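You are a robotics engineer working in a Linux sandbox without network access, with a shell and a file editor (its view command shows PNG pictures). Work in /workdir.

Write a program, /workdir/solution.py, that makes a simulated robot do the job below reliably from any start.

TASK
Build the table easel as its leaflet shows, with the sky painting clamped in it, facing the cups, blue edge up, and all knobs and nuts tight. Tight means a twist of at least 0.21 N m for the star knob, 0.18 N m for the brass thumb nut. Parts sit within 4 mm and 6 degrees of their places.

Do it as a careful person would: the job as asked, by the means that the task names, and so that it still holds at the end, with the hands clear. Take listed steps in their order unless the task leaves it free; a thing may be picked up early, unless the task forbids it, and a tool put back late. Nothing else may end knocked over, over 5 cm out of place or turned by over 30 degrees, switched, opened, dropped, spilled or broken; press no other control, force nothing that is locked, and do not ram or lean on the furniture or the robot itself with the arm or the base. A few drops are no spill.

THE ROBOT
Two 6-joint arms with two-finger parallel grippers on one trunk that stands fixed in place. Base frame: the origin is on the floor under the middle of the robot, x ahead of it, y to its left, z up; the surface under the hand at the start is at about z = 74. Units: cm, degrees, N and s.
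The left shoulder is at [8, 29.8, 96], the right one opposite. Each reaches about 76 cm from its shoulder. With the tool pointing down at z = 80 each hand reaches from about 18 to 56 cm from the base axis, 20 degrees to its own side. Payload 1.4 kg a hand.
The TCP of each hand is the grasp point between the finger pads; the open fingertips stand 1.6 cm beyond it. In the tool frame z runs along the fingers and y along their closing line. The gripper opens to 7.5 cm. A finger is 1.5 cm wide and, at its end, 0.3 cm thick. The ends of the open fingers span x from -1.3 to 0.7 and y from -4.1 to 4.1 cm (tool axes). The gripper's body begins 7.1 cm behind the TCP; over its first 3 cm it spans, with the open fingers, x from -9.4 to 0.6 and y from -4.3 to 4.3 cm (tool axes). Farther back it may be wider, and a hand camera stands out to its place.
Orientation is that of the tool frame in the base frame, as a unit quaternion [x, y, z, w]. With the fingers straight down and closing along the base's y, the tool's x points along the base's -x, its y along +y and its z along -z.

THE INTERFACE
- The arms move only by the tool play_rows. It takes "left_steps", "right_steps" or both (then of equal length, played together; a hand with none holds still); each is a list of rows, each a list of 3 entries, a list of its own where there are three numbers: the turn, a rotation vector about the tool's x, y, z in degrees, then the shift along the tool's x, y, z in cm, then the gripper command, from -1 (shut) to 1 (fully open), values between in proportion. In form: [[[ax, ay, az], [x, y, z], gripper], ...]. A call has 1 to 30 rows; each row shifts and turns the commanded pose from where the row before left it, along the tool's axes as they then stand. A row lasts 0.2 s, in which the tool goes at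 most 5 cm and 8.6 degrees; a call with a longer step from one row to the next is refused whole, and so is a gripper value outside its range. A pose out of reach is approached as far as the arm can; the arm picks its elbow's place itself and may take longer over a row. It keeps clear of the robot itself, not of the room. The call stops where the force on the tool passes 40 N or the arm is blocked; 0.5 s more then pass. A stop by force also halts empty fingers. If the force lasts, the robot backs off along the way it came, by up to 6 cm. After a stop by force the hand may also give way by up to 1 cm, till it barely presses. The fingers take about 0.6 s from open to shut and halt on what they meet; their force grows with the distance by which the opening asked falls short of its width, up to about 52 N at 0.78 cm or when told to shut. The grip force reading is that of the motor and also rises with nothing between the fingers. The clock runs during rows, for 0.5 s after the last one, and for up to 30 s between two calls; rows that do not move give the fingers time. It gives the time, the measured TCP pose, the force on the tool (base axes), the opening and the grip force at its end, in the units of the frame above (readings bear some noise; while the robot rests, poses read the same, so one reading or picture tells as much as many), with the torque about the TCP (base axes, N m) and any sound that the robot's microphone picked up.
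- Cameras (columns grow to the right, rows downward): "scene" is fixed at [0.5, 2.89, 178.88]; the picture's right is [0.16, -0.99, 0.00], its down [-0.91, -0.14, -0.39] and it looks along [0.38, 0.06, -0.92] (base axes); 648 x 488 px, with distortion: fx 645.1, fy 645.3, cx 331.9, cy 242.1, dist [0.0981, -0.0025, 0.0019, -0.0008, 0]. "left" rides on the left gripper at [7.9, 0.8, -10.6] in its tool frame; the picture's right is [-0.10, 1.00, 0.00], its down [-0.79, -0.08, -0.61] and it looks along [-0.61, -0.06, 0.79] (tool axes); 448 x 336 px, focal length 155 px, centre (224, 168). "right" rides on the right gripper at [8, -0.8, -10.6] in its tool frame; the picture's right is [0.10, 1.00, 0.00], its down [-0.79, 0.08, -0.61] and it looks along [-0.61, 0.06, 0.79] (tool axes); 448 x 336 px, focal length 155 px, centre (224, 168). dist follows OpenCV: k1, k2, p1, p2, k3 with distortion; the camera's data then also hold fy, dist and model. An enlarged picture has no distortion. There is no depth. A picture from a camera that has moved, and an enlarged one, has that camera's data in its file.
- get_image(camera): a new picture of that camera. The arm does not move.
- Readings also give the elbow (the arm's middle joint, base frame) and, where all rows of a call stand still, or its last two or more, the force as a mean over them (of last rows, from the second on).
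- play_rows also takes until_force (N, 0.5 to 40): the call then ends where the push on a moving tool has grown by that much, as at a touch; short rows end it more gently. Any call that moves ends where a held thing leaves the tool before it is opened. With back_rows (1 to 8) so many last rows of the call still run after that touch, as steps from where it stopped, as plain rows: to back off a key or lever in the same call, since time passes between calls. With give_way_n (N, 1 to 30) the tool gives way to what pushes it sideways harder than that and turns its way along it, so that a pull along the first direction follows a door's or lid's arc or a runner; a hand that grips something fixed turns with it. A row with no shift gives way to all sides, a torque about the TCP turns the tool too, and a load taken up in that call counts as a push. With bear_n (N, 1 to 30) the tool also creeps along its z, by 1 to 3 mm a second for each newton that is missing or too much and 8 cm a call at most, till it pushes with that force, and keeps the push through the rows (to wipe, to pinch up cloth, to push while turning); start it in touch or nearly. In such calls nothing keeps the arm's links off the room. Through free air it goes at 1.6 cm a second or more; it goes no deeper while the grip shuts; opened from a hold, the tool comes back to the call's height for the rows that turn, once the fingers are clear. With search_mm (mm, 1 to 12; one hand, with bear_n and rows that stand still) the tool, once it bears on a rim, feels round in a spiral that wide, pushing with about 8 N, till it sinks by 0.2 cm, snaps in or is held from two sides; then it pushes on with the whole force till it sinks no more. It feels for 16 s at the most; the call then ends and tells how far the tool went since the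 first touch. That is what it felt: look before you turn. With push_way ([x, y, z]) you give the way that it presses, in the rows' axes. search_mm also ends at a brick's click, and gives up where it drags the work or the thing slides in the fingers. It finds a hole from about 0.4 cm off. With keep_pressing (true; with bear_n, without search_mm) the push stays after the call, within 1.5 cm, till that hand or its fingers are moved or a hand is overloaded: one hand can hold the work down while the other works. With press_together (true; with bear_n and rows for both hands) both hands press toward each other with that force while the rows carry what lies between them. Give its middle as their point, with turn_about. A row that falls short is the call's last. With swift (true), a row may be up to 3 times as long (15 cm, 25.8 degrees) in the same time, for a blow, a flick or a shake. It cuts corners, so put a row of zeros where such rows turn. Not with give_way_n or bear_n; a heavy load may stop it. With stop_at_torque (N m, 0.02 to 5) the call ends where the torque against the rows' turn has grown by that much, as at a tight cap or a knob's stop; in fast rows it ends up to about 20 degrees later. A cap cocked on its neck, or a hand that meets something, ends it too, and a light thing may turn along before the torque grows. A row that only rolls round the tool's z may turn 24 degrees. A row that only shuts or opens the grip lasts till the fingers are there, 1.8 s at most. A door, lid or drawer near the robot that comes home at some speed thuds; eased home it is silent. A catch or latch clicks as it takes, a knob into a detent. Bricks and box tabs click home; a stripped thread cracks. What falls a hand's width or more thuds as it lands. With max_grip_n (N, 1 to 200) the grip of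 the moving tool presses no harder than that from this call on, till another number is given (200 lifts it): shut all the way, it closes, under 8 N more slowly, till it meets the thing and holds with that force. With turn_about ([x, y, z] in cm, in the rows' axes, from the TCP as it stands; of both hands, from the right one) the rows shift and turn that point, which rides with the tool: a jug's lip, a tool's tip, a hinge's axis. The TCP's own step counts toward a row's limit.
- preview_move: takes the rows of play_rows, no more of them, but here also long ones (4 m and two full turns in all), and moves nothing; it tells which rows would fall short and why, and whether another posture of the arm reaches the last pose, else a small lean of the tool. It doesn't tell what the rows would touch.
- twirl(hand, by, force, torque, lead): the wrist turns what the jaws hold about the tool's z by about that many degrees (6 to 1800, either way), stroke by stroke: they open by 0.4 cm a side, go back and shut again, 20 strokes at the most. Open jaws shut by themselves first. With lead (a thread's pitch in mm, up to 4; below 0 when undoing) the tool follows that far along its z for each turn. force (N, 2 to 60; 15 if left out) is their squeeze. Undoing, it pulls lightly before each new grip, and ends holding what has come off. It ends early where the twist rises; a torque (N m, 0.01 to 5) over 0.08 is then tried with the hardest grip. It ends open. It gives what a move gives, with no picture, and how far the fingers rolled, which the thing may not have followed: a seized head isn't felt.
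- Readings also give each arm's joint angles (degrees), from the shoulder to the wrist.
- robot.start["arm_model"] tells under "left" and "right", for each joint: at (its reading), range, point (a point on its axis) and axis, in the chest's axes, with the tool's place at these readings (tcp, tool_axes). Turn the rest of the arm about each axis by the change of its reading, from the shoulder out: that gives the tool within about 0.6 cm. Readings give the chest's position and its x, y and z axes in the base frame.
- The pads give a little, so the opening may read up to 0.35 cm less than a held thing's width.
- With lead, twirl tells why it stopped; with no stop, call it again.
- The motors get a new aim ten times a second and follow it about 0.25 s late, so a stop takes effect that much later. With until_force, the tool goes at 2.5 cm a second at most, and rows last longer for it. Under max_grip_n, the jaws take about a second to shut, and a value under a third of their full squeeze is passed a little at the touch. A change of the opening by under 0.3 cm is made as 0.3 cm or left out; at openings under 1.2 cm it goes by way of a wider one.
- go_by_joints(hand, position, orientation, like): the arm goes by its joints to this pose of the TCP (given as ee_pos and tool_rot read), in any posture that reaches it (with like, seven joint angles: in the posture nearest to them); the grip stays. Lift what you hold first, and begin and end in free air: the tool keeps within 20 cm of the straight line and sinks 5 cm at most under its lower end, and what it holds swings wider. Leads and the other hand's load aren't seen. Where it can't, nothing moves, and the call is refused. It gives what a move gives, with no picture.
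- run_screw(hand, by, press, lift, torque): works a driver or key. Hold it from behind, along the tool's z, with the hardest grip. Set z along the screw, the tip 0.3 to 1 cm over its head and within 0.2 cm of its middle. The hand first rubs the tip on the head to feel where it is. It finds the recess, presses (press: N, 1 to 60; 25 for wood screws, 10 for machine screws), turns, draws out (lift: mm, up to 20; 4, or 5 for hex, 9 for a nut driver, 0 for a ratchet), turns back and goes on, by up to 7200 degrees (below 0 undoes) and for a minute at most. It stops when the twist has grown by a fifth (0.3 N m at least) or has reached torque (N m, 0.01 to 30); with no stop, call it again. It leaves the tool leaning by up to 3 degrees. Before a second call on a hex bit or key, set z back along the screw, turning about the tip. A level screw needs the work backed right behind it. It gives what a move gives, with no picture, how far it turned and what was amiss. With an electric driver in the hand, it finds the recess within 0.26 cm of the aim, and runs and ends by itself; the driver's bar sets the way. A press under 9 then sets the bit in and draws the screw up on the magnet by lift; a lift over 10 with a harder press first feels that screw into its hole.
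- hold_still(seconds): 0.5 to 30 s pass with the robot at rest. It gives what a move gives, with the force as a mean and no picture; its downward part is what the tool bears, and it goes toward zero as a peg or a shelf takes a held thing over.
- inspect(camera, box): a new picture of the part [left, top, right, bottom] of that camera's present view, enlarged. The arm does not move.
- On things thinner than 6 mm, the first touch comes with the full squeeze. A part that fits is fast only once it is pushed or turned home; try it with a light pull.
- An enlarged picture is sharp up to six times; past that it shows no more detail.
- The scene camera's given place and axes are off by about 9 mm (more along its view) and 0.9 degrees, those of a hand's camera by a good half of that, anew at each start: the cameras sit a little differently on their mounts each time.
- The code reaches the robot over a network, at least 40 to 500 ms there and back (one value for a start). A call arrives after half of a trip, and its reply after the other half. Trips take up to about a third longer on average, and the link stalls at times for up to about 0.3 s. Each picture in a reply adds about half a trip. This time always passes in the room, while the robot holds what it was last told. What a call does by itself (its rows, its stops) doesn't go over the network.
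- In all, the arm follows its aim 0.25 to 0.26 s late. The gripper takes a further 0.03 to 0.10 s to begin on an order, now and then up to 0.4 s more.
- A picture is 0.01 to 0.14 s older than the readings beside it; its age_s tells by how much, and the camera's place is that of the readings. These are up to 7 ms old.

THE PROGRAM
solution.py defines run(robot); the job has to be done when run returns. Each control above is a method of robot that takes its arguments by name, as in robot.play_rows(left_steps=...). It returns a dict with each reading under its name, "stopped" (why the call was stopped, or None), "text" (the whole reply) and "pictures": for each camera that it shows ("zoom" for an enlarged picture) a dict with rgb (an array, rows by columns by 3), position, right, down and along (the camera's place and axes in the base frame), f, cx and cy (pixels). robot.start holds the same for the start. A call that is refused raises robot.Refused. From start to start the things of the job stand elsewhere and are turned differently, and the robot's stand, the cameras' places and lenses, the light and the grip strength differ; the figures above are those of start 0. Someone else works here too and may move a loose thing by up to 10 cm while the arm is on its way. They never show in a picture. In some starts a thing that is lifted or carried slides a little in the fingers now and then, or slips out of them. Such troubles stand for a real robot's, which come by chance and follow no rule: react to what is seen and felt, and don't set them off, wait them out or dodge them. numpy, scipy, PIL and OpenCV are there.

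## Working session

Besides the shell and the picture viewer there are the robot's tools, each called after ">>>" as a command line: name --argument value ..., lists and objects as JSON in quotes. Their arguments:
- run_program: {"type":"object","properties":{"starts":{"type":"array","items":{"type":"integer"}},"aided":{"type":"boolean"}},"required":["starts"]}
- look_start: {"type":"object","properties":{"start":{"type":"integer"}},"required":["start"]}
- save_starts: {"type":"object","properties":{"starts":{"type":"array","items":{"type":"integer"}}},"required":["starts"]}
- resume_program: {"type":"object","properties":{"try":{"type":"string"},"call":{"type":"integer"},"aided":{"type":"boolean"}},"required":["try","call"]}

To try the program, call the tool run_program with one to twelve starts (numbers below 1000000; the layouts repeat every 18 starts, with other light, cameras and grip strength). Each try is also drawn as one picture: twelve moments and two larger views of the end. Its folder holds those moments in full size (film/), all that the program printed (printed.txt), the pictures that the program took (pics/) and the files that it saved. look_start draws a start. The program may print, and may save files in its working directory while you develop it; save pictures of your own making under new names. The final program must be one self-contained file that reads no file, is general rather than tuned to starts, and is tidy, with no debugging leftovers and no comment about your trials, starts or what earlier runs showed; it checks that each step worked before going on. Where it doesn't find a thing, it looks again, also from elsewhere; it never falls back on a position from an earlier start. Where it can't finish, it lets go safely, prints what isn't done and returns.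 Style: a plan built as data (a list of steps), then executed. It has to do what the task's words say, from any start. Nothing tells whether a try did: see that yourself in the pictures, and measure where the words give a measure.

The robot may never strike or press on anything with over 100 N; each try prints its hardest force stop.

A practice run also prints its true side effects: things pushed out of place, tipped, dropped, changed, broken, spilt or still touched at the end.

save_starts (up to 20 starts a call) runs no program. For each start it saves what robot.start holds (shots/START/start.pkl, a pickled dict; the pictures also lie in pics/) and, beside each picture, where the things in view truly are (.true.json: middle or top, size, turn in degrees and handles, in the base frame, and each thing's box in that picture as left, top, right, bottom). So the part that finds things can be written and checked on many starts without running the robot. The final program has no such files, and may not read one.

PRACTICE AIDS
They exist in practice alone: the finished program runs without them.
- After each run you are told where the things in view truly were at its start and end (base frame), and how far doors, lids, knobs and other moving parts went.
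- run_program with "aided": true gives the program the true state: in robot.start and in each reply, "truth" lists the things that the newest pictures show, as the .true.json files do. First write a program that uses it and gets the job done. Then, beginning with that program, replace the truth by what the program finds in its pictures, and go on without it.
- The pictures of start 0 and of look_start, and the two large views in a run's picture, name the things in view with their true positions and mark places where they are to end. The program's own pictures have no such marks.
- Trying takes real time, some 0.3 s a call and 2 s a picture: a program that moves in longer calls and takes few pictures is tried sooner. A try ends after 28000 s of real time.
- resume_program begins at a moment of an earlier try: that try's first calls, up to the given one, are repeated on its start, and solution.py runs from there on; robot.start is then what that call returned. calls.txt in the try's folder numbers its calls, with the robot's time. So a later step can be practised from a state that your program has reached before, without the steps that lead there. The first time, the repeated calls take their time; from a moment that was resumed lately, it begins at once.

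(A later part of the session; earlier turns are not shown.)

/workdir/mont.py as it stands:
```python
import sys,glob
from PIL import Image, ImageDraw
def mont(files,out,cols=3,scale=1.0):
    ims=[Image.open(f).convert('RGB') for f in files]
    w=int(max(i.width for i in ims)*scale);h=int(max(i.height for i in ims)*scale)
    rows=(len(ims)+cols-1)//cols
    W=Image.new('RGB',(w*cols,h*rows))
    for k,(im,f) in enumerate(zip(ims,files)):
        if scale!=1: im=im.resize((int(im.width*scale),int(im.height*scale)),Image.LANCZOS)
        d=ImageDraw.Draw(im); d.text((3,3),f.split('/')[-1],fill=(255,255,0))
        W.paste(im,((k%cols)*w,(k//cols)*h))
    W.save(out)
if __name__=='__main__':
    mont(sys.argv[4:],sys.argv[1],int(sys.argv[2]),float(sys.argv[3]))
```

```bash
cd /workdir; d=$(ls -d runs/* | tail -1); cat $d/printed.txt | cut -c1-260; ls $d/pics | wc -l
```

```text
start 0.0 [34.43, 27.4, 96.58] [0.001, 1.0, 0.003, -0.002] [4.7, 12.8, 0.0, 93.5, 73.9, 90.3, 4.6] [-0.5, 0.5, -1.1] [0.02, 0.04, -0.04] None ['scene', 'right', 'left']
time: 1.0
left_ee_pos: [34.44, 27.4, 96.58]
left_tool_rot: [0.001, 1.0, 0.003, -0.002]
left_wrist_force: [0.2, 0.1, 0.1]
left_mean force: [0.01, -0.17, -0.2]
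left_torque: [0.01, 0.01, 0.02]
left_finger_gap: 7.49
left_grasp_force: 0.0
left_joint angles: [4.7, 12.8, 0.0, 93.6, 73.9, 90.3, 4.6]
left_elbow: [13.78, 29.4, 121.68]
right_ee_pos: [25.84, -8.71, 100.79]
right_tool_rot: [-0.002, 1.0, 0.005, 0.0]
right_wrist_force: [-0.4, -0.1, -0.1]
right_mean force: [-0.3, -0.03, 0.02]
right_torque: [-0.03, -0.03, 0.0]
right_finger_gap: 7.49
right_grasp_force: 0.0
right_joint angles: [41.1, 11.0, 0.0, 86.1, 82.4, 89.6, 40.9]
right_elbow: [11.3, -25.39, 121.9]
left joints allow a turn about the tool's z of: [130.0, -120.0]
chest position: [-0.02, -0.01, 96.0]
chest axes: [[1.0, 0.0, 0.0], [0.0, 1.0, 0.0], [0.0, 0.0, 1.0]]
dict_keys(['stopped', 'text', 'time', 'left_ee_pos', 'left_tool_rot', 'left_wrist_force', 'left_mean force', 'left_torque', 'left_finger_gap', 'left_grasp_force', 'left_joint angles', 'left_elbow', 'right_ee_pos', 'right_tool_rot', 'right_wrist_force', 'right_
zero 2.1 [34.44, 27.4, 96.58] [0.001, 1.0, 0.003, -0.002] [4.7, 12.8, 0.0, 93.6, 73.9, 90.3, 4.6] [-0.3, 0.7, 0.3] [-0.01, 0.02, 0.0] None []
zero 3.2 [34.44, 27.4, 96.58] [0.001, 1.0, 0.003, -0.002] [4.7, 12.8, 0.0, 93.6, 73.9, 90.3, 4.6] [-0.8, 0.0, -0.1] [-0.05, 0.03, 0.02] None []
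go 6.2 [44.36, 27.49, 86.59] [-0.001, 1.0, 0.004, -0.004] [3.5, 38.7, 0.0, 78.8, 62.9, 90.3, 3.5] [-5.2, 0.1, -0.5] [0.0, 0.04, 0.03] None []
zero 7.3 [44.37, 27.49, 86.6] [-0.001, 1.0, 0.004, -0.004] [3.5, 38.7, 0.0, 78.8, 62.9, 90.3, 3.5] [-4.0, 0.4, -0.1] [-0.03, 0.02, 0.03] None []
zero 8.4 [44.38, 27.5, 86.6] [-0.001, 1.0, 0.003, -0.004] [3.5, 38.7, 0.0, 78.7, 62.9, 90.3, 3.5] [-4.1, -0.3, -1.3] [0.0, 0.05, 0.03] None []
zero 9.5 [44.38, 27.5, 86.6] [-0.001, 1.0, 0.003, -0.004] [3.5, 38.7, 0.0, 78.7, 62.9, 90.3, 3.5] [-3.2, -0.2, -0.4] [0.0, 0.03, 0.07] None []
ax0 1 10.7 [44.2, 27.52, 86.4] [0.0, 1.0, 0.004, -0.004] [3.4, 38.6, 0.0, 79.5, 62.5, 90.3, 3.5] [4.9, -0.6, -0.4] [0.02, 0.07, 0.03] None []
ax0 1 11.8 [44.03, 27.51, 86.53] [0.0, 1.0, 0.004, -0.004] [3.5, 38.0, 0.0, 80.2, 62.3, 90.3, 3.5] [6.0, -0.7, -0.2] [0.02, 0.03, 0.01] None []
ax0 1 12.9 [43.76, 27.49, 86.56] [0.0, 1.0, 0.004, -0.004] [3.5, 37.4, 0.0, 81.0, 62.0, 90.3, 3.5] [5.1, -0.7, -0.3] [-0.01, 0.02, 0.01] None []
ax0 1 14.1 [43.55, 27.48, 86.57] [0.001, 1.0, 0.004, -0.004] [3.6, 37.0, 0.0, 81.7, 61.8, 90.3, 3.5] [4.3, -0.4, -0.1] [-0.01, 0.01, 0.01] None []
ax0 1 15.2 [43.34, 27.5, 86.53] [0.001, 1.0, 0.004, -0.004] [3.6, 36.6, 0.0, 82.6, 61.4, 90.3, 3.5] [5.0, -0.7, 0.4] [-0.01, 0.04, -0.01] None []
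ax0 1 16.3 [43.11, 27.52, 86.45] [0.001, 1.0, 0.004, -0.005] [3.6, 36.2, 0.0, 83.4, 61.0, 90.3, 3.5] [4.2, -0.4, -0.5] [-0.01, 0.05, 0.02] None []
ax0 -1 17.4 [43.25, 27.49, 86.51] [0.001, 1.0, 0.004, -0.004] [3.6, 36.2, 0.0, 83.1, 61.0, 90.3, 3.5] [-2.7, 0.5, -1.5] [-0.01, -0.02, 0.01] None []
ax0 -1 18.6 [43.59, 27.46, 86.68] [0.001, 1.0, 0.003, 0.0] [3.6, 36.5, 0.0, 82.2, 61.3, 90.3, 3.5] [-5.4, 0.6, 0.1] [0.03, -0.03, 0.0] None []
ax0 -1 19.7 [43.88, 27.41, 86.7] [0.001, 1.0, 0.003, 0.0] [3.6, 37.1, 0.0, 81.1, 61.7, 90.3, 3.5] [-4.6, 0.2, -0.1] [0.02, -0.02, 0.0] None []
ax0 -1 20.9 [44.06, 27.42, 86.69] [0.001, 1.0, 0.003, 0.001] [3.6, 37.5, 0.0, 80.6, 61.9, 90.3, 3.5] [-5.1, 0.4, -0.4] [0.02, 0.01, 0.02] None []
ax0 -1 22.0 [44.23, 27.45, 86.67] [0.0, 1.0, 0.003, 0.0] [3.5, 38.0, 0.0, 79.8, 62.2, 90.3, 3.5] [-5.7, 0.3, -1.3] [0.02, -0.01, 0.01] None []
ax0 -1 23.1 [44.44, 27.39, 86.69] [0.001, 1.0, 0.003, 0.001] [3.6, 38.4, 0.0, 79.0, 62.6, 90.3, 3.5] [-5.3, 2.1, -0.6] [0.01, -0.01, 0.01] None []
ax1 1 24.2 [44.47, 27.61, 86.7] [0.0, 1.0, 0.003, 0.001] [3.4, 38.5, 0.0, 78.9, 62.6, 90.3, 3.4] [2.1, -0.6, -0.1] [0.03, -0.03, 0.03] None []
ax1 1 25.4 [44.47, 27.85, 86.62] [-0.001, 1.0, 0.003, -0.001] [3.0, 38.5, 0.0, 79.0, 62.6, 90.3, 3.1] [-2.9, 0.3, -0.5] [0.01, 0.0, 0.04] None []
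ax1 1 26.6 [44.4, 27.94, 86.59] [-0.001, 1.0, 0.003, -0.001] [2.9, 38.5, 0.0, 79.1, 62.6, 90.3, 3.0] [-2.8, -0.5, -1.2] [0.03, -0.02, 0.0] None []
ax1 1 27.7 [44.49, 28.11, 86.59] [-0.001, 1.0, 0.003, -0.001] [2.6, 38.6, 0.0, 78.9, 62.6, 90.3, 2.7] [-4.3, -0.1, 0.0] [0.03, -0.01, 0.02] None []
ax1 1 28.9 [44.51, 28.32, 86.6] [-0.001, 1.0, 0.003, -0.001] [2.4, 38.6, 0.0, 78.9, 62.6, 90.3, 2.5] [-0.9, -0.4, 0.5] [0.0, -0.02, 0.04] None []
ax1 1 30.0 [44.51, 28.55, 86.63] [-0.001, 1.0, 0.003, -0.001] [2.1, 38.6, 0.0, 78.9, 62.6, 90.3, 2.1] [-0.3, -0.3, 1.1] [-0.02, 0.0, 0.05] None []
ax1 -1 31.1 [44.44, 28.45, 86.55] [0.001, 1.0, 0.003, -0.002] [2.2, 38.6, 0.0, 79.1, 62.5, 90.3, 2.1] [0.9, 0.4, 0.9] [0.0, 0.0, 0.0] None []
ax1 -1 32.2 [44.37, 28.22, 86.53] [0.003, 1.0, 0.003, -0.003] [2.5, 38.6, 0.0, 79.2, 62.5, 90.3, 2.2] [-1.1, 0.5, 0.2] [0.07, 0.01, -0.04] None []
ax1 -1 33.4 [44.38, 28.07, 86.52] [0.004, 1.0, 0.003, -0.003] [2.7, 38.6, 0.0, 79.2, 62.5, 90.3, 2.4] [-1.1, 0.3, 0.0] [-0.01, 0.01, -0.02] None []
ax1 -1 34.5 [44.36, 27.89, 86.53] [0.003, 1.0, 0.003, -0.003] [3.0, 38.6, 0.0, 79.2, 62.5, 90.3, 2.7] [-2.2, 1.1, -0.7] [-0.02, 0.03, -0.06] None []
ax1 -1 35.6 [44.49, 27.66, 86.6] [0.003, 1.0, 0.003, -0.001] [3.3, 38.7, 0.0, 78.8, 62.6, 90.3, 2.9] [-5.1, 0.9, -0.7] [-0.03, -0.03, -0.01] None []
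ax1 -1 36.8 [44.48, 27.45, 86.62] [0.003, 1.0, 0.003, -0.001] [3.6, 38.6, 0.0, 78.9, 62.6, 90.3, 3.2] [-1.1, 1.0, 0.6] [-0.01, 0.04, -0.03] None []
ax2 1 37.9 [44.49, 27.43, 86.44] [0.003, 1.0, 0.003, -0.001] [3.6, 38.9, 0.0, 78.9, 62.4, 90.3, 3.2] [-0.9, 1.0, 1.6] [-0.02, 0.05, -0.03] None []
ax2 1 39.1 [44.46, 27.38, 86.24] [0.003, 1.0, 0.003, -0.002] [3.7, 38.9, 0.0, 79.3, 62.0, 90.3, 3.3] [2.9, 1.0, 0.5] [0.01, 0.03, -0.03] None []
ax2 1 40.3 [44.36, 27.4, 86.07] [0.003, 1.0, 0.003, -0.002] [3.6, 38.9, 0.0, 79.7, 61.7, 90.3, 3.3] [0.3, -0.6, 0.9] [-0.01, 0.04, 0.03] None []
ax2 1 41.4 [44.42, 27.37, 85.89] [0.003, 1.0, 0.003, -0.003] [3.7, 39.2, 0.0, 79.6, 61.5, 90.3, 3.3] [-0.9, 2.5, 0.9] [-0.03, 0.05, -0.04] None []
ax2 1 42.5 [44.41, 27.41, 85.7] [0.003, 1.0, 0.003, -0.002] [3.6, 39.2, 0.0, 80.1, 60.9, 90.3, 3.3] [0.3, -0.6, 1.2] [0.01, 0.03, -0.01] None []
ax2 1 43.7 [44.41, 27.35, 85.46] [0.003, 1.0, 0.003, -0.001] [3.7, 39.3, 0.0, 80.5, 60.4, 90.3, 3.4] [0.0, 0.1, 1.2] [0.01, 0.04, -0.03] None []
ax2 -1 44.8 [44.43, 27.41, 85.5] [0.003, 1.0, 0.003, -0.001] [3.6, 39.3, 0.0, 80.3, 60.6, 90.3, 3.3] [-2.9, 0.7, -2.1] [0.0, 0.02, -0.06] None []
ax2 -1 45.9 [44.47, 27.46, 85.65] [0.002, 1.0, 0.003, -0.002] [3.6, 39.3, 0.0, 80.0, 60.8, 90.3, 3.3] [-1.4, -0.7, -1.2] [0.0, -0.03, 0.01] None []
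ax2 -1 47.1 [44.43, 27.47, 85.81] [0.002, 1.0, 0.003, -0.003] [3.5, 39.2, 0.0, 79.8, 61.3, 90.3, 3.3] [-1.1, 0.1, -1.6] [-0.01, -0.03, -0.01] None []
ax2 -1 48.2 [44.37, 27.49, 85.94] [0.002, 1.0, 0.003, -0.004] [3.5, 39.1, 0.0, 79.7, 61.6, 90.3, 3.3] [0.8, 0.3, -1.9] [0.0, 0.0, 0.04] None []
ax2 -1 49.3 [44.55, 27.43, 86.22] [0.002, 1.0, 0.003, -0.002] [3.6, 39.1, 0.0, 78.9, 62.2, 90.3, 3.3] [1.4, -1.1, -1.2] [-0.01, -0.06, 0.06] None []
ax2 -1 50.5 [44.55, 27.46, 86.38] [0.002, 1.0, 0.003, -0.002] [3.6, 39.2, 0.0, 78.6, 62.5, 90.3, 3.3] [-0.6, -0.2, -1.4] [0.0, -0.05, -0.02] None []
rot0 1 51.6 [44.48, 27.46, 86.49] [0.001, 1.0, -0.003, -0.002] [3.2, 38.8, 0.0, 78.9, 62.4, 89.6, 3.2] [3.7, 0.3, -0.4] [0.03, -0.01, 0.02] None []
rot0 1 52.7 [44.47, 27.43, 86.51] [-0.001, 1.0, -0.009, -0.002] [3.0, 38.7, 0.0, 79.0, 62.4, 88.9, 3.1] [3.8, 0.0, -0.8] [0.03, 0.02, 0.02] None []
rot0 1 53.9 [44.44, 27.4, 86.5] [-0.002, 1.0, -0.022, -0.002] [2.5, 38.6, 0.0, 79.2, 62.3, 87.5, 2.7] [4.3, -0.9, 1.3] [0.02, 0.02, 0.01] None []
rot0 1 55.0 [44.49, 27.44, 86.53] [0.001, 1.0, -0.028, -0.002] [2.2, 38.7, 0.0, 79.0, 62.4, 86.8, 2.1] [0.8, 0.1, -0.7] [0.07, -0.02, 0.0] None []
rot0 -1 56.1 [44.49, 27.38, 86.59] [0.002, 1.0, -0.026, -0.002] [2.3, 38.7, 0.0, 78.9, 62.5, 87.0, 2.1] [-2.2, 0.0, -0.8] [-0.01, 0.0, -0.01] None []
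rot0 -1 57.2 [44.45, 27.41, 86.62] [0.003, 1.0, -0.02, -0.003] [2.6, 38.7, 0.0, 78.8, 62.7, 87.7, 2.2] [1.7, 0.8, -0.6] [-0.03, -0.02, -0.01] None []
rot0 -1 58.4 [44.42, 27.43, 86.55] [0.004, 1.0, -0.007, -0.002] [3.2, 38.6, 0.0, 79.1, 62.5, 89.2, 2.6] [4.2, 0.4, -0.2] [-0.02, -0.02, -0.03] None []
rot0 -1 59.6 [44.45, 27.38, 86.61] [0.003, 1.0, 0.0, -0.002] [3.5, 38.7, 0.0, 78.8, 62.7, 90.0, 3.2] [-4.5, 1.3, -1.6] [-0.07, -0.06, 0.02] None []
rot1 1 60.7 [44.41, 27.45, 86.52] [0.003, 1.0, 0.002, -0.01] [3.5, 39.6, 0.0, 77.6, 63.9, 90.2, 3.2] [-5.3, 0.9, -0.4] [-0.03, 0.0, -0.05] None []
rot1 1 61.9 [44.37, 27.42, 86.58] [0.004, 1.0, 0.004, -0.017] [3.6, 40.4, 0.0, 76.3, 65.3, 90.3, 3.2] [-4.0, 0.8, 0.2] [-0.04, -0.02, 0.0] None []
rot1 1 63.1 [44.4, 27.47, 86.52] [0.002, 1.0, 0.003, -0.025] [3.5, 41.4, 0.0, 74.9, 66.5, 90.2, 3.3] [-6.2, 0.3, -0.7] [0.04, -0.04, 0.01] None []
rot1 1 64.2 [44.46, 27.44, 86.55] [0.002, 0.999, 0.004, -0.034] [3.5, 42.6, 0.0, 73.0, 68.3, 90.2, 3.3] [-6.0, 0.2, 0.2] [-0.04, 0.01, -0.03] None []
rot1 -1 65.4 [44.32, 27.45, 86.45] [0.003, 0.999, 0.004, -0.032] [3.5, 42.2, 0.0, 74.0, 67.5, 90.3, 3.3] [5.0, -1.0, 0.1] [-0.04, 0.02, 0.0] None []
rot1 -1 66.5 [44.34, 27.42, 86.35] [0.003, 1.0, 0.004, -0.023] [3.6, 41.2, 0.0, 75.6, 65.9, 90.3, 3.3] [5.5, 0.2, -0.3] [0.0, 0.05, 0.0] None []
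rot1 -1 67.6 [44.34, 27.45, 86.34] [0.002, 1.0, 0.003, -0.012] [3.5, 39.9, 0.0, 77.6, 63.9, 90.2, 3.3] [6.3, 0.0, -0.2] [0.01, 0.04, -0.02] None []
rot1 -1 68.9 [44.32, 27.43, 86.38] [0.003, 1.0, 0.004, -0.006] [3.6, 39.1, 0.0, 78.7, 63.0, 90.3, 3.3] [3.8, 0.6, -0.9] [-0.03, 0.04, -0.01] None []
rot2 1 70.0 [44.38, 27.43, 86.4] [0.006, 1.0, 0.003, -0.003] [3.6, 38.9, 0.0, 78.9, 62.6, 90.3, 2.9] [0.0, 0.8, -0.9] [-0.01, -0.02, 0.01] None []
rot2 1 71.1 [44.5, 27.47, 86.52] [0.017, 1.0, 0.003, -0.003] [3.7, 38.9, 0.0, 78.6, 62.7, 90.3, 1.8] [-1.6, 0.1, -1.3] [0.02, -0.05, 0.07] None []
rot2 1 72.2 [44.37, 27.47, 86.43] [0.024, 1.0, 0.003, -0.003] [3.8, 38.9, 0.0, 79.0, 62.6, 90.3, 0.9] [4.1, 0.4, -0.6] [-0.03, 0.01, 0.02] None []
rot2 1 73.4 [44.36, 27.43, 86.44] [0.031, 0.999, 0.003, -0.004] [3.9, 38.9, 0.0, 78.9, 62.7, 90.3, 0.3] [-0.2, 0.5, -0.8] [0.01, 0.0, 0.05] None []
rot2 -1 74.5 [44.41, 27.4, 86.47] [0.028, 1.0, 0.003, -0.003] [3.9, 38.9, 0.0, 78.8, 62.8, 90.3, 0.7] [-1.2, 0.4, -1.0] [-0.01, 0.02, -0.04] None []
rot2 -1 75.7 [44.44, 27.42, 86.49] [0.021, 1.0, 0.003, -0.003] [3.8, 38.9, 0.0, 78.7, 62.8, 90.3, 1.4] [-1.4, 0.5, -1.0] [0.03, 0.0, -0.05] None []
rot2 -1 76.8 [44.46, 27.46, 86.5] [0.014, 1.0, 0.003, -0.003] [3.7, 38.9, 0.0, 78.7, 62.8, 90.3, 2.0] [-0.8, 0.3, 0.3] [-0.01, -0.01, -0.04] None []
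rot2 -1 77.9 [44.46, 27.44, 86.51] [0.004, 1.0, 0.003, -0.003] [3.6, 38.9, 0.0, 78.6, 62.8, 90.3, 3.2] [0.2, -0.7, -0.2] [-0.01, -0.02, -0.03] None []
taken
2.24 times; it has an f, cx and cy of its own dict_keys(['stopped', 'text', '2.24 times; it has an f, cx and cy of its own', 'pictures'])
g 80.5 [44.45, 27.42, 86.53] [0.004, 1.0, 0.003, -0.003] [3.6, 38.9, 0.0, 78.6, 62.9, 90.3, 3.1] [-0.3, 0.3, -0.4] [-0.01, 0.0, -0.03] None []
3.8
g 82.5 [44.45, 27.43, 86.53] [0.002, 1.0, 0.003, -0.003] [3.6, 38.9, 0.0, 78.6, 62.9, 90.3, 3.4] [-0.1, -1.2, 0.0] [0.02, -0.01, -0.04] None []
1.9
g 84.5 [44.46, 27.42, 86.53] [0.002, 1.0, 0.003, -0.003] [3.6, 38.9, 0.0, 78.6, 62.9, 90.3, 3.3] [-0.5, -0.5, 0.8] [-0.02, 0.04, 0.01] None []
0.0
left hand would fall short: row 1 (row 1: joint 4 at its end (1 is at the shoulder); short by 8.7 cm and 0.0 degrees; no clear posture reaches the last pose from here; it does with the tool turned by [0.0, -15.0, 0.0] degrees about the base axes)
time: 86.8
left_ee_pos: [40.19, 30.03, 94.87]
left_tool_rot: [-0.001, 1.0, 0.001, 0.004]
left_wrist_force: [5.5, 0.1, 0.7]
left_torque: [0.05, -0.03, 0.02]
left_finger_gap: 0.0
left_grasp_force: 39.5
left_joint angles: [0.0, 25.2, 0.0, 80.7, 73.7, 90.1, 0.1]
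left_elbow: [19.19, 30.01, 119.92]
right_ee_pos: [25.84, -8.69, 100.78]
right_tool_rot: [-0.003, 1.0, 0.005, 0.0]
right_wrist_force: [-0.9, -1.1, -0.6]
right_torque: [0.03, 0.02, 0.03]
right_finger_gap: 7.49
right_grasp_force: 0.1
right_joint angles: [41.1, 11.0, 0.0, 86.1, 82.5, 89.6, 40.8]
right_elbow: [11.3, -25.39, 121.9]
chest position: [-0.02, -0.01, 96.0]
chest axes: [[1.0, 0.0, 0.0], [0.0, 1.0, 0.0], [0.0, 0.0, 1.0]]
time: 88.7
left_ee_pos: [40.14, 30.08, 94.86]
left_tool_rot: [-0.001, 1.0, 0.001, 0.003]
left_wrist_force: [3.6, -0.7, -0.6]
left_mean force: [3.65, -0.15, 0.68]
left_torque: [0.03, -0.06, 0.0]
left_finger_gap: 0.0
left_grasp_force: 40.5
left_joint angles: [-0.1, 25.1, 0.0, 80.9, 73.7, 90.1, 0.0]
left_elbow: [19.19, 30.01, 119.92]
right_ee_pos: [25.85, -8.7, 100.79]
right_tool_rot: [-0.003, 1.0, 0.005, 0.0]
right_wrist_force: [1.2, -0.8, 0.6]
right_mean force: [-0.13, 0.04, 0.11]
right_torque: [0.05, 0.01, 0.02]
right_finger_gap: 7.49
right_grasp_force: 0.0
right_joint angles: [41.1, 11.0, 0.0, 86.1, 82.5, 89.6, 40.8]
right_elbow: [11.3, -25.39, 121.9]
chest position: [-0.02, -0.01, 96.0]
chest axes: [[1.0, 0.0, 0.0], [0.0, 1.0, 0.0], [0.0, 0.0, 1.0]]
16
```

```bash
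cd /workdir; d=$(ls -d runs/* | tail -1); ls $d/pics; python3 mont.py tmp/a.png 2 2 $(ls $d/pics/*.png | tail -5 | sed -n '1p;2p;3p;5p')
```

```text
000_left.json
000_left.png
000_right.json
000_right.png
000_scene.json
000_scene.png
081_left.json
081_left.png
082_zoom.json
082_zoom.png
085_zoom.json
085_zoom.png
087_zoom.json
087_zoom.png
089_zoom.json
089_zoom.png
```

View /workdir/tmp/a.png

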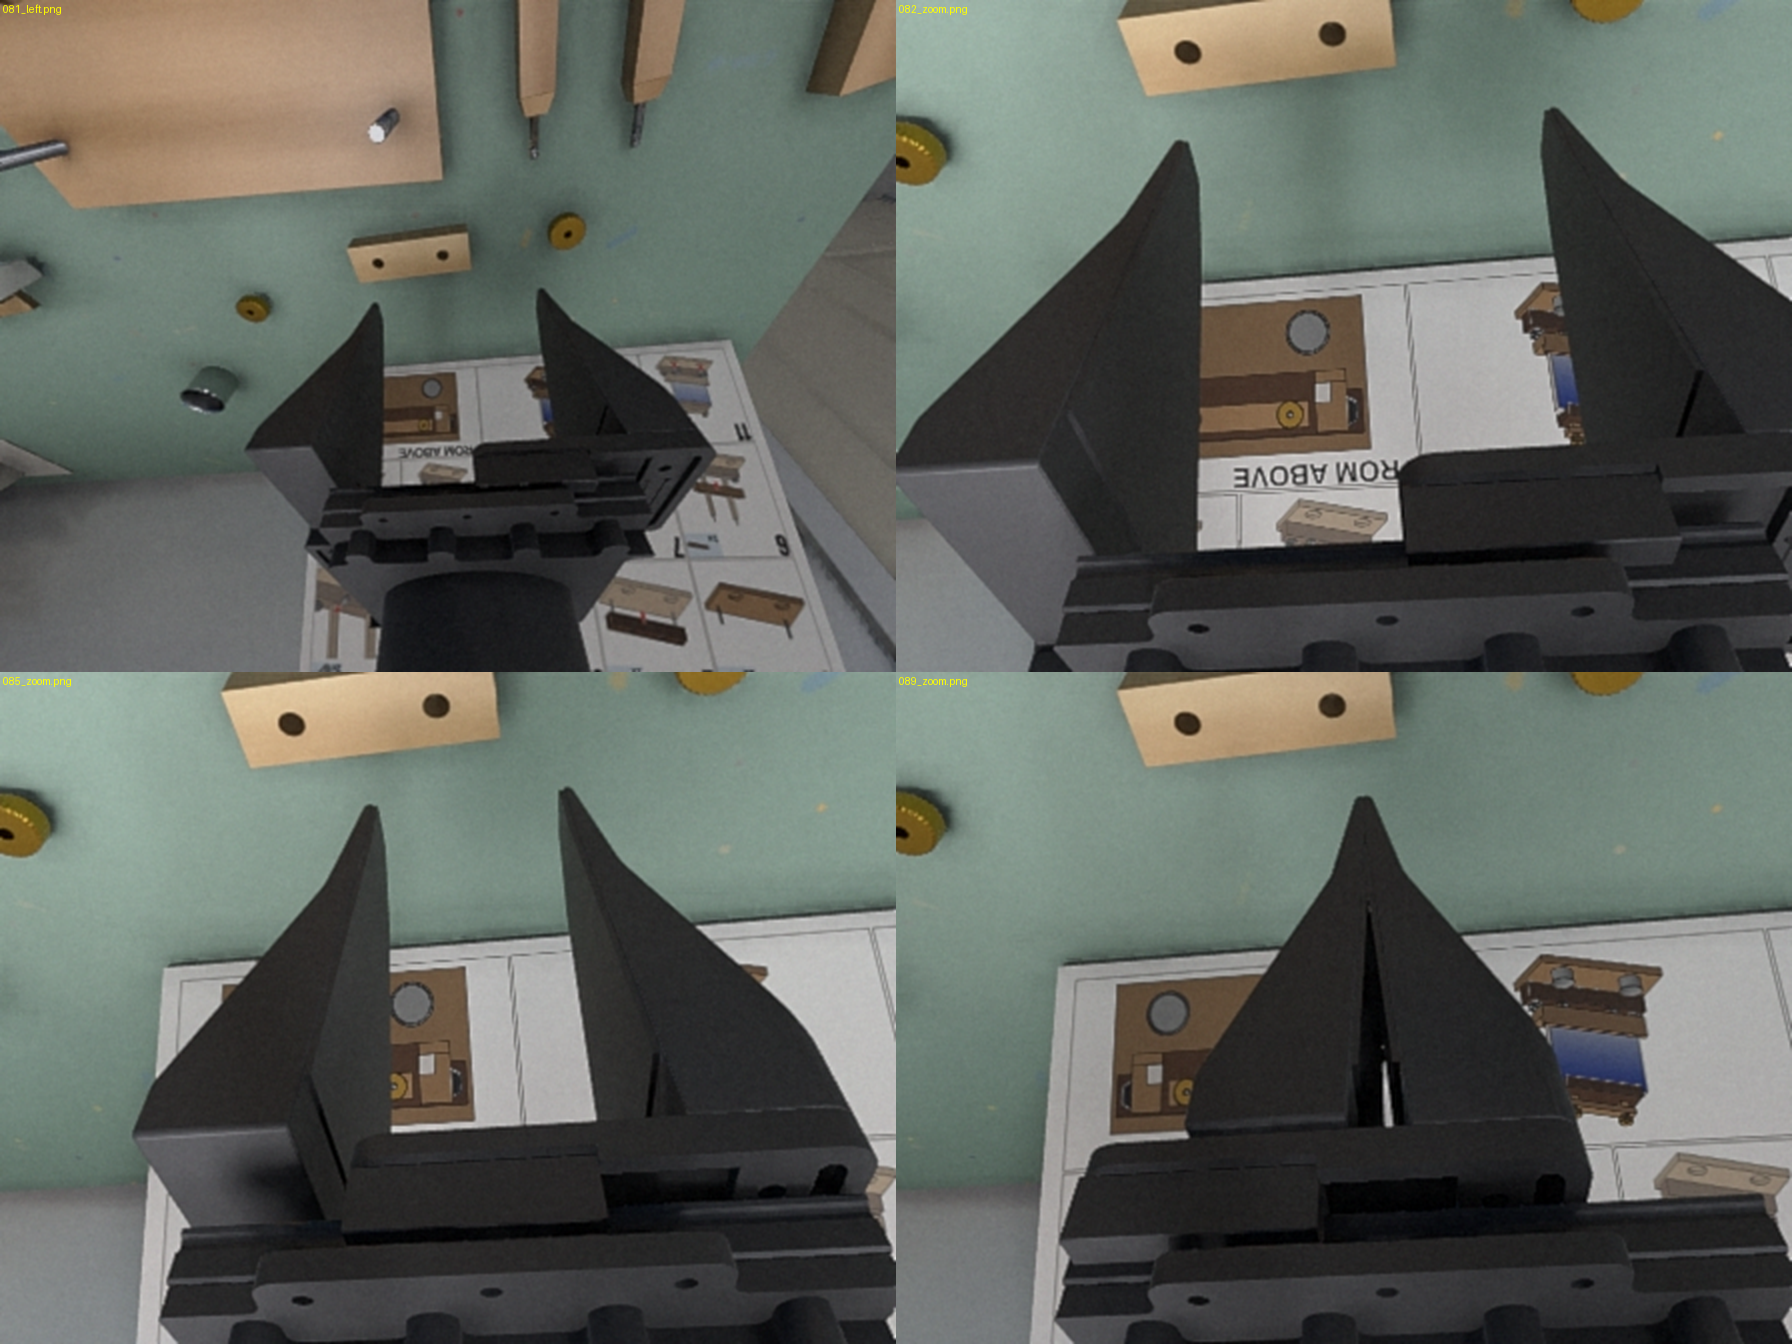

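```bash
cd /workdir; cat > src/a_geom.py <<'EOF'
import itertools
import math

import cv2
import numpy as np
from scipy.ndimage import map_coordinates
from scipy.spatial.transform import Rotation

TABLE = 74.0
X, Y, Z = np.eye(3)


# ---------------------------------------------------------------- poses (4 x 4, cm)

def unit(v):
    v = np.asarray(v, float)
    return v / (np.linalg.norm(v, axis=-1, keepdims=True) + 1e-12)


def pose(R=None, p=(0, 0, 0)):
    T = np.eye(4)
    if R is not None:
        T[:3, :3] = R
    T[:3, 3] = p
    return T


def shift(x=0.0, y=0.0, z=0.0):
    return pose(None, (x, y, z))


def exp3(v):
    return cv2.Rodrigues(np.asarray(v, float))[0]


def log3(R):
    return Rotation.from_matrix(R).as_rotvec()


def turn(axis, degrees, about=(0, 0, 0)):
    R = exp3(np.asarray(axis, float) * math.radians(degrees))
    return pose(R, np.asarray(about, float) - R @ np.asarray(about, float))


def inv(T):
    return pose(T[:3, :3].T, -T[:3, :3].T @ T[:3, 3])


def apply(T, P):
    return np.asarray(P, float) @ T[:3, :3].T + T[:3, 3]


def twist(v):
    """The pose of a small step: three turns (rad), then three shifts."""
    return pose(exp3(v[:3]), v[3:])


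def untwist(T):
    return np.r_[log3(T[:3, :3]), T[:3, 3]]


def gap_between(A, B):
    """Distance (cm) and angle (degrees) between two poses."""
    v = untwist(inv(A) @ B)
    return float(np.linalg.norm(v[3:])), math.degrees(np.linalg.norm(v[:3]))


def blend(A, B, s):
    return A @ twist(s * untwist(inv(A) @ B))


def heading(T):
    return math.degrees(math.atan2(T[1, 0], T[0, 0]))


def lean(T):
    return math.degrees(math.acos(np.clip(T[2, 2], -1, 1)))


def wrap(degrees, period=360.0):
    return (degrees + period / 2) % period - period / 2


def on_table(x, y, yaw=0.0):
    return shift(x, y, TABLE) @ turn(Z, yaw)


DOWN = pose(np.diag([-1.0, 1.0, -1.0]))


def tool_at(p, yaw=0.0, pitch=0.0, sway=0.0):
    """The tool at p, turned by yaw about the vertical, its fingers swung forward by pitch and sideways by sway."""
    return shift(*p) @ turn(Z, yaw) @ turn(X, sway) @ turn(Y, -pitch) @ DOWN


# ---------------------------------------------------------------- the arm's kinematics

SIDE = {"left": 1.0, "right": -1.0}
CHEST = np.array([0.0, 0.0, 96.0])
UPPER, FORE, WRIST, HAND = 26.4, (24.5, 6.0), 7.4, (4.4, 16.63)
LIMITS = np.array([[-145.0, 145.0], [-88, 118], [2, 175], [-88, 88], [-88, 88], [-118, 118]])


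def spin(i, degrees):
    c, s = math.cos(math.radians(degrees)), math.sin(math.radians(degrees))
    T = np.eye(4)
    j, k = (i + 1) % 3, (i + 2) % 3
    T[j, j], T[j, k], T[k, j], T[k, k] = c, -s, s, c
    return T


def links(side, q):
    """The frames of the six joints and of the tool. Both arms count their angles the same way here."""
    F = [shift(*(CHEST + (6, 30 * SIDE[side], 0))) @ spin(2, q[0])]
    F.append(F[-1] @ shift(x=2) @ spin(1, q[1]))
    F.append(F[-1] @ shift(z=UPPER) @ spin(1, q[2] - 90))
    F.append(F[-1] @ shift(FORE[0], 0, FORE[1]) @ spin(1, q[3] - 90))
    F.append(F[-1] @ shift(z=-WRIST) @ spin(0, q[4]))
    F.append(F[-1] @ spin(2, q[5]))
    F.append(F[-1] @ shift(-HAND[0], 0, -HAND[1]) @ DOWN)
    return F


def forward(side, q):
    return links(side, q)[-1]


def inverse(side, T):
    """The elbow-up joint angles of a tool pose (limits not checked), or None beyond the arm's length."""
    R = T[:3, :3] @ DOWN[:3, :3]
    w = T[:3, 3] + R @ (HAND[0], 0, HAND[1]) - CHEST - (6, 30 * SIDE[side], 0)
    q0 = math.degrees(math.atan2(w[1], w[0]))
    M = spin(2, -q0)[:3, :3] @ R
    q4 = math.degrees(math.asin(np.clip(-M[1, 2], -1, 1)))
    pitch = math.atan2(M[0, 2], M[2, 2])
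    q5 = math.degrees(math.atan2(M[1, 0], M[1, 1]))
    r = math.hypot(w[0], w[1]) - 2 + WRIST * math.sin(pitch)
    z = w[2] + WRIST * math.cos(pitch)
    d, fore = math.hypot(r, z), math.hypot(*FORE)
    c = (d * d - UPPER ** 2 - fore ** 2) / (2 * UPPER * fore)
    if abs(c) > 1:
        return None
    bend = math.acos(c)
    q1 = math.degrees(math.atan2(r, z) - math.atan2(fore * math.sin(bend), UPPER + fore * c))
    q2 = math.degrees(bend + math.atan2(FORE[1], FORE[0]))
    return np.array([q0, q1, q2, wrap(math.degrees(pitch) + 180 - q1 - q2), q4, q5])


def slack(q):
    """Degrees left to the nearest joint limit or to the stretched elbow."""
    if q is None:
        return -99.0
    return float(min((q - LIMITS[:, 0]).min(), (LIMITS[:, 1] - q).min(), q[2] - 28))
EOF
cat > t2.py <<'EOF'
exec(open('src/a_geom.py').read())
import pickle
np.set_printoptions(precision=2,suppress=True)
for s in [0,1,2]:
    st=pickle.load(open(f'shots/{s}/start.pkl','rb'))
    for h in SIDE:
        T=pose(Rotation.from_quat(st[h+'_tool_rot']).as_matrix(),st[h+'_ee_pos'])
        q=inverse(h,T); print(h,q,st[h+'_joint angles'],gap_between(forward(h,q),T))
        p=st['pictures'][h]; C=pose(np.c_[p['right'],p['down'],p['along']],p['position']); M=inv(T)@C
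        print(np.round(M[:3,3],3).tolist(),np.round(np.degrees(log3(M[:3,:3])),2))
rng=np.random.default_rng(0)
for i in range(5):
    q=rng.uniform([-60,0,40,-60,-60,-100],[60,70,150,80,60,100]); print(q-inverse('left',forward('left',q)))
EOF
python3 t2.py
```

```text
left [-4.71 12.79 93.59 73.87  0.32  4.59] [4.7, 12.8, 0.0, 93.5, 73.9, 90.3, 4.6] (0.0, 3.5276323038652994e-15)
[7.924, 0.768, -10.664] [-28.45 -31.45  91.7 ]
right [ 41.09  11.05  86.12  82.46   0.43 -40.87] [41.1, 11.0, 0.0, 86.1, 82.5, 89.6, 40.9] (3.972054645195637e-15, 7.0559857991096345e-15)
[7.864, -0.882, -10.7] [-30.59 -27.78  81.  ]
left [-24.03   4.04  92.68  83.04  -0.27  23.8 ] [24.0, 4.1, 0.0, 92.7, 83.0, 89.7, 23.8] (1.5888218580782548e-14, 3.169145711291674e-14)
[7.922, 0.764, -10.651] [-28.44 -31.4   91.73]
right [ 33.76  20.46  84.25  74.88   0.41 -33.53] [33.7, 20.5, 0.0, 84.2, 74.9, 89.6, 33.5] (7.105427357601002e-15, 2.6081693162875507e-14)
[7.922, -0.892, -10.685] [-30.56 -27.81  81.16]
left [-25.76   6.81  90.95  82.13   0.05  25.53] [25.8, 6.9, 0.0, 90.9, 82.1, 90.0, 25.5] (1.1234667099445444e-14, 3.680083253218104e-14)
[7.942, 0.788, -10.676] [-28.36 -31.34  91.74]
right [-24.27   5.31 102.82  71.88  -0.51  24.04] [-24.3, 5.2, 0.0, 102.9, 71.8, 90.6, -24.1] (1.6280579355608324e-14, 3.982300035551285e-14)
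[7.89, -0.747, -10.683] [-30.46 -27.72  81.07]
[ 0.  0. -0.  0. -0.  0.]
[0. 0. 0. 0. 0. 0.]
[ 0.  0.  0. -0. -0. -0.]
[ 0.  0. -0.  0.  0.  0.]
[-0.  0.  0. -0. -0.  0.]
```

```bash
cd /workdir; cat > exp_collect.py <<'EOF'
import pickle
def quat(T): return Rotation.from_matrix(T[:3,:3]).as_quat().tolist()
def run(robot):
    rng=np.random.default_rng(1)
    log=[]
    def go(h,T):
        return robot.go_by_joints(hand=h,position=T[:3,3].tolist(),orientation=quat(T))
    park={h:tool_at((22,42*SIDE[h],101),yaw=35*SIDE[h]) for h in SIDE}
    for h in SIDE: go(h,park[h])
    p=robot.get_image(camera='scene')['pictures']['scene']; log.append(('scene',None,p))
    for h in SIDE:
        n=0
        while n<26:
            y=rng.uniform(-5,42) if h=='left' else rng.uniform(-25,12)
            T=tool_at((rng.uniform(30,48),y,rng.uniform(93,100)),yaw=rng.uniform(-60,60),pitch=rng.choice([0,0,15,30,45])+rng.uniform(-8,8),sway=rng.uniform(-25,25))
            q=inverse(h,T)
            if slack(q)<6 or links(h,q)[3][0,3]<20: continue
            try: r=go(h,T)
            except robot.Refused as e: continue
            n+=1
            r=robot.hold_still(seconds=0.5)
            p=robot.get_image(camera=h)['pictures'][h]
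            log.append((h,{k:v for k,v in r.items() if k!='pictures'},p))
            if n%6==0:
                for sg in (1,-1):
                    d=np.array([4,4,4,1,1,1.])*sg
                    k={h+'_steps':[[d[:3].tolist(),d[3:].tolist(),1],[(-d[:3]).tolist(),(-d[3:]).tolist(),1]]}
                    robot.play_rows(**k); r=robot.hold_still(seconds=0.5)
                    p=robot.get_image(camera=h)['pictures'][h]
                    log.append((h,{k:v for k,v in r.items() if k!='pictures'},p))
        go(h,park[h])
    pickle.dump(log,open('log.pkl','wb'))
EOF
cat src/a_geom.py exp_collect.py > solution.py
```

```text
(no output)
```

>>> run_program --starts '[12,9,3]'

```text
start 12: the program ran to its end; ended at 172 s after 209 calls; force stops 0; side effects: none; picture: runs/006_start12/film.png
truly, at the start (base frame, cm): easel base middle [40.6, 16.6, 77.5], turned -91.0 degrees; foot beam middle [22.0, 17.4, 75.8], turned -90.0 degrees; easel upright middle [41.8, 34.0, 74.9], turned -88.0 degrees; ledge peg middle [60.2, -1.2, 76.4], turned 69.0 degrees; dipper cup middle [25.9, -18.6, 75.7], turned 143.0 degrees; easel upright middle [35.6, 38.2, 74.9], turned -90.0 degrees; ledge peg middle [58.4, 4.7, 76.4], turned -95.0 degrees; dipper cup middle [36.3, -25.4, 75.7], turned 110.0 degrees; canvas ledge middle [35.6, 43.6, 76.0], turned 0.0 degrees; sky painting middle [49.1, -12.6, 81.3], turned -92.0 degrees; top clamp middle [39.5, -11.3, 75.1], turned 82.0 degrees; head rail middle [24.4, -5.4, 74.6], turned -92.0 degrees; star knob middle [31.4, -3.9, 74.7], turned 71.0 degrees; brass thumb nut middle [55.0, 15.6, 74.7], turned 171.0 degrees; star knob middle [29.3, 17.0, 74.7], turned 69.0 degrees; brass thumb nut middle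 [52.1, 2.7, 74.7], turned 126.0 degrees
truly, at the end (base frame, cm): easel base middle [40.6, 16.6, 77.5], turned -91.0 degrees; foot beam middle [22.0, 17.4, 75.8], turned -90.0 degrees; easel upright middle [41.8, 34.0, 74.9], turned -88.0 degrees; ledge peg middle [60.2, -1.2, 76.4], turned 69.0 degrees; dipper cup middle [25.9, -18.6, 75.7], turned 143.0 degrees; easel upright middle [35.6, 38.2, 74.9], turned -90.0 degrees; ledge peg middle [58.4, 4.7, 76.4], turned -95.0 degrees; dipper cup middle [36.3, -25.4, 75.7], turned 110.0 degrees; canvas ledge middle [35.6, 43.6, 76.0], turned 0.0 degrees; sky painting middle [49.1, -12.6, 81.3], turned -92.0 degrees; top clamp middle [39.5, -11.3, 75.1], turned 82.0 degrees; head rail middle [24.4, -5.4, 74.6], turned -92.0 degrees; star knob middle [31.4, -3.9, 74.7], turned 71.0 degrees; brass thumb nut middle [55.0, 15.6, 74.7], turned 171.0 degrees; star knob middle [29.3, 17.0, 74.7], turned 69.0 degrees; brass thumb nut middle [52.1, 2.7, 74.7], turned 126.0 degrees

start 9: the program ran to its end; ended at 185 s after 209 calls; force stops 0; side effects: none; picture: runs/006_start9/film.png
truly, at the start (base frame, cm): easel base middle [44.1, 16.3, 77.5], turned -88.0 degrees; foot beam middle [26.5, 17.3, 75.8], turned -86.0 degrees; easel upright middle [40.6, 33.0, 74.9], turned -90.0 degrees; ledge peg middle [32.1, 15.0, 76.4], turned 45.0 degrees; dipper cup middle [26.2, -19.7, 75.7], turned -12.0 degrees; easel upright middle [40.1, 36.8, 74.9], turned -92.0 degrees; ledge peg middle [58.9, -1.5, 76.4], turned -20.0 degrees; dipper cup middle [37.7, -21.5, 75.7], turned 152.0 degrees; canvas ledge middle [38.3, 48.4, 76.0], turned 11.0 degrees; sky painting middle [67.2, -7.0, 81.3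], turned -117.0 degrees; top clamp middle [48.9, -10.1, 75.1], turned -71.0 degrees; head rail middle [27.8, -8.7, 74.6], turned -95.0 degrees; star knob middle [39.3, -2.3, 74.7], turned 93.0 degrees; brass thumb nut middle [56.7, 3.9, 74.7], turned 119.0 degrees; star knob middle [60.2, -20.2, 74.7], turned -136.0 degrees; brass thumb nut middle [56.8, 37.5, 74.7], turned 68.0 degrees
truly, at the end (base frame, cm): easel base middle [44.1, 16.3, 77.5], turned -88.0 degrees; foot beam middle [26.5, 17.3, 75.8], turned -86.0 degrees; easel upright middle [40.6, 33.0, 74.9], turned -90.0 degrees; ledge peg middle [32.1, 15.0, 76.4], turned 45.0 degrees; dipper cup middle [26.2, -19.7, 75.7], turned -12.0 degrees; easel upright middle [40.1, 36.8, 74.9], turned -92.0 degrees; ledge peg middle [58.9, -1.5, 76.4], turned -20.0 degrees; dipper cup middle [37.7, -21.5, 75.7], turned 152.0 degrees; canvas ledge middle [38.3, 48.4, 76.0], turned 11.0 degrees; sky painting middle [67.2, -7.0, 81.3], turned -117.0 degrees; top clamp middle [48.9, -10.1, 75.1], turned -71.0 degrees; head rail middle [27.8, -8.7, 74.6], turned -95.0 degrees; star knob middle [39.3, -2.3, 74.7], turned 93.0 degrees; brass thumb nut middle [56.7, 3.9, 74.7], turned 119.0 degrees; star knob middle [60.2, -20.2, 74.7], turned -136.0 degrees; brass thumb nut middle [56.8, 37.5, 74.7], turned 68.0 degrees

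start 3: the program ran to its end; ended at 179 s after 209 calls; force stops 0; side effects: none; picture: runs/006_start3/film.png
truly, at the start (base frame, cm): easel base middle [43.8, 15.0, 77.5], turned -90.0 degrees; foot beam middle [29.7, 14.6, 75.8], turned 91.0 degrees; easel upright middle [36.9, 31.7, 74.9], turned -95.0 degrees; ledge peg middle [58.3, 33.9, 76.4], turned 149.0 degrees; dipper cup middle [36.8, -21.5, 75.7], turned -90.0 degrees; easel upright middle [39.2, 37.0, 74.9], turned -88.0 degrees; ledge peg middle [59.3, 9.6, 76.4], turned 129.0 degrees; dipper cup middle [43.2, -25.8, 75.7], turned 169.0 degrees; canvas ledge middle [47.9, 44.6, 76.0], turned -5.0 degrees; sky painting middle [54.5, -11.1, 81.3], turned -95.0 degrees; top clamp middle [45.6, -8.4, 75.1], turned -93.0 degrees; head rail middle [27.2, -7.5, 74.6], turned -101.0 degrees; star knob middle [38.3, -12.4, 74.7], turned 127.0 degrees; brass thumb nut middle [34.6, -1.3, 74.7], turned 0.0 degrees; star knob middle [72.3, -5.6, 74.7], turned 130.0 degrees; brass thumb nut middle [72.3, 2.1, 74.7], turned -176.0 degrees
truly, at the end (base frame, cm): easel base middle [43.8, 15.0, 77.5], turned -90.0 degrees; foot beam middle [29.7, 14.6, 75.8], turned 91.0 degrees; easel upright middle [36.9, 31.7, 74.9], turned -95.0 degrees; ledge peg middle [58.3, 33.9, 76.4], turned 149.0 degrees; dipper cup middle [36.8, -21.5, 75.7], turned -90.0 degrees; easel upright middle [39.2, 37.0, 74.9], turned -88.0 degrees; ledge peg middle [59.3, 9.6, 76.4], turned 129.0 degrees; dipper cup middle [43.2, -25.8, 75.7], turned 169.0 degrees; canvas ledge middle [47.9, 44.6, 76.0], turned -5.0 degrees; sky painting middle [54.5, -11.1, 81.3], turned -95.0 degrees; top clamp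 middle [45.6, -8.4, 75.1], turned -93.0 degrees; head rail middle [27.2, -7.5, 74.6], turned -101.0 degrees; star knob middle [38.3, -12.4, 74.7], turned 127.0 degrees; brass thumb nut middle [34.6, -1.3, 74.7], turned 0.0 degrees; star knob middle [72.3, -5.6, 74.7], turned 130.0 degrees; brass thumb nut middle [72.3, 2.1, 74.7], turned -176.0 degrees
```

```bash
cd /workdir; ls runs; ls runs/*start12
```

```text
002_start1
003_start9
004_start16
005_start0
006_start12
006_start3
006_start9
calls.txt
film
film.png
log.pkl
pics
printed.txt
solution.py
```

```bash
cd /workdir; cat > exp_shape.py <<'EOF'
import pickle
def quat(T): return Rotation.from_matrix(T[:3,:3]).as_quat().tolist()
def run(robot):
    log=[]
    def go(h,T):
        return robot.go_by_joints(hand=h,position=T[:3,3].tolist(),orientation=quat(T))
    S=robot.start['pictures']['scene']; C=pose(np.c_[S['right'],S['down'],S['along']],S['position'])
    def zoom(P,size):
        p=apply(inv(C),P); u=S['f']*p[:2]/p[2]+(S['cx'],S['cy']); w=size/p[2]*S['f']/2
        r=robot.inspect(camera='scene',box=[int(max(0,u[0]-w)),int(max(0,u[1]-w*.75)),int(min(648,u[0]+w)),int(min(488,u[1]+w*.75))])
        return r['pictures']['zoom']
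    go('right',tool_at((22,-42,101),yaw=-35))
    for yaw,pitch,g in [(-10,0,1),(80,0,1),(80,0,-1),(-100,0,-1),(-10,0,-1)]:
        T=tool_at((36,22,88),yaw=yaw,pitch=pitch)
        go('left',T); r=robot.play_rows(left_steps=[[[0,0,0],[0,0,0],g]])
        log.append(({k:v for k,v in r.items() if k!='pictures'},zoom((37,22,100),40),zoom((37,22,93),20)))
    pickle.dump(log,open('log.pkl','wb'))
EOF
cat src/a_geom.py exp_shape.py > solution.py
```

```text
(no output)
```

>>> run_program --starts '[7]'

```text
start 7: the program ran to its end; ended at 17 s after 21 calls; force stops 0; side effects: none; picture: runs/007_start7/film.png
truly, at the start (base frame, cm): easel base middle [30.4, 21.2, 77.5], turned -87.0 degrees; foot beam middle [17.4, 21.0, 75.8], turned -91.0 degrees; easel upright middle [32.1, 37.8, 74.9], turned -86.0 degrees; ledge peg middle [47.6, 7.1, 76.4], turned 139.0 degrees; dipper cup middle [20.0, -16.2, 75.7], turned -152.0 degrees; easel upright middle [30.3, 42.9, 74.9], turned -89.0 degrees; ledge peg middle [50.9, 11.1, 76.4], turned 45.0 degrees; dipper cup middle [32.9, -20.3, 75.7], turned -25.0 degrees; canvas ledge middle [27.9, 51.8, 76.0], turned 18.0 degrees; sky painting middle [43.8, -5.5, 81.3], turned -91.0 degrees; top clamp middle [33.9, -2.5, 75.1], turned -86.0 degrees; head rail middle [17.8, -3.4, 74.6], turned -98.0 degrees; star knob middle [24.1, -0.8, 74.7], turned 79.0 degrees; brass thumb nut middle [50.6, 37.7, 74.7], turned 54.0 degrees; star knob middle [25.4, -9.0, 74.7], turned -179.0 degrees; brass thumb nut middle [50.8, -6.6, 74.7], turned 33.0 degrees
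truly, at the end (base frame, cm): easel base middle [30.4, 21.2, 77.5], turned -87.0 degrees; foot beam middle [17.4, 21.0, 75.8], turned -91.0 degrees; easel upright middle [32.1, 37.8, 74.9], turned -86.0 degrees; ledge peg middle [47.6, 7.1, 76.4], turned 139.0 degrees; dipper cup middle [20.0, -16.2, 75.7], turned -152.0 degrees; easel upright middle [30.3, 42.9, 74.9], turned -89.0 degrees; ledge peg middle [50.9, 11.1, 76.4], turned 45.0 degrees; dipper cup middle [32.9, -20.3, 75.7], turned -25.0 degrees; canvas ledge middle [27.9, 51.8, 76.0], turned 18.0 degrees; sky painting middle [43.8, -5.5, 81.3], turned -91.0 degrees; top clamp middle [33.9, -2.5, 75.1], turned -86.0 degrees; head rail middle [17.8, -3.4, 74.6], turned -98.0 degrees; star knob middle [24.1, -0.8, 74.7], turned 79.0 degrees; brass thumb nut middle [50.6, 37.7, 74.7], turned 54.0 degrees; star knob middle [25.4, -9.0, 74.7], turned -179.0 degrees; brass thumb nut middle [50.8, -6.6, 74.7], turned 33.0 degrees
```

```bash
cd /workdir; cat > t3.py <<'EOF'
exec(open('src/a_geom.py').read())
import pickle,glob
log=pickle.load(open(sorted(glob.glob('runs/*start7/log.pkl'))[-1],'rb'))
ims=[]
for k,(r,a,b) in enumerate(log):
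  if k==4: continue
  T=pose(Rotation.from_quat(r['left_tool_rot']).as_matrix(),r['left_ee_pos'])
  p=a
  C=pose(np.c_[p['right'],p['down'],p['along']],p['position'])
  # rectify on a tool plane
  s=22
  u,v=np.meshgrid(np.arange(-15,15,1/s),np.arange(-29,3,1/s))
  P=np.stack([u,0*u,v],-1) if k==0 else np.stack([0*u-(0 if k==3 else 4.4),u,v],-1)
  Q=apply(inv(C)@T,P); m=(p['f']*Q[...,:2]/Q[...,2:]+(p['cx']-.5,p['cy']-.5)).astype(np.float32)
  im=cv2.remap((255*(p['rgb']/255)**.6).astype(np.uint8),m[...,0],m[...,1],cv2.INTER_CUBIC)
  for i in range(-14,15,2):
      for j in range(-28,3,2): cv2.circle(im,((i+15)*s,(j+29)*s),2 if (i%10 or j%10) else 4,(255,255,0) if i and j else (255,0,0),-1)
  ims.append(im)
cv2.imwrite('tmp/a.png',np.vstack([np.hstack(ims[:2]),np.hstack(ims[2:])])[...,::-1])
EOF
python3 t3.py
```

```text
(no output)
```

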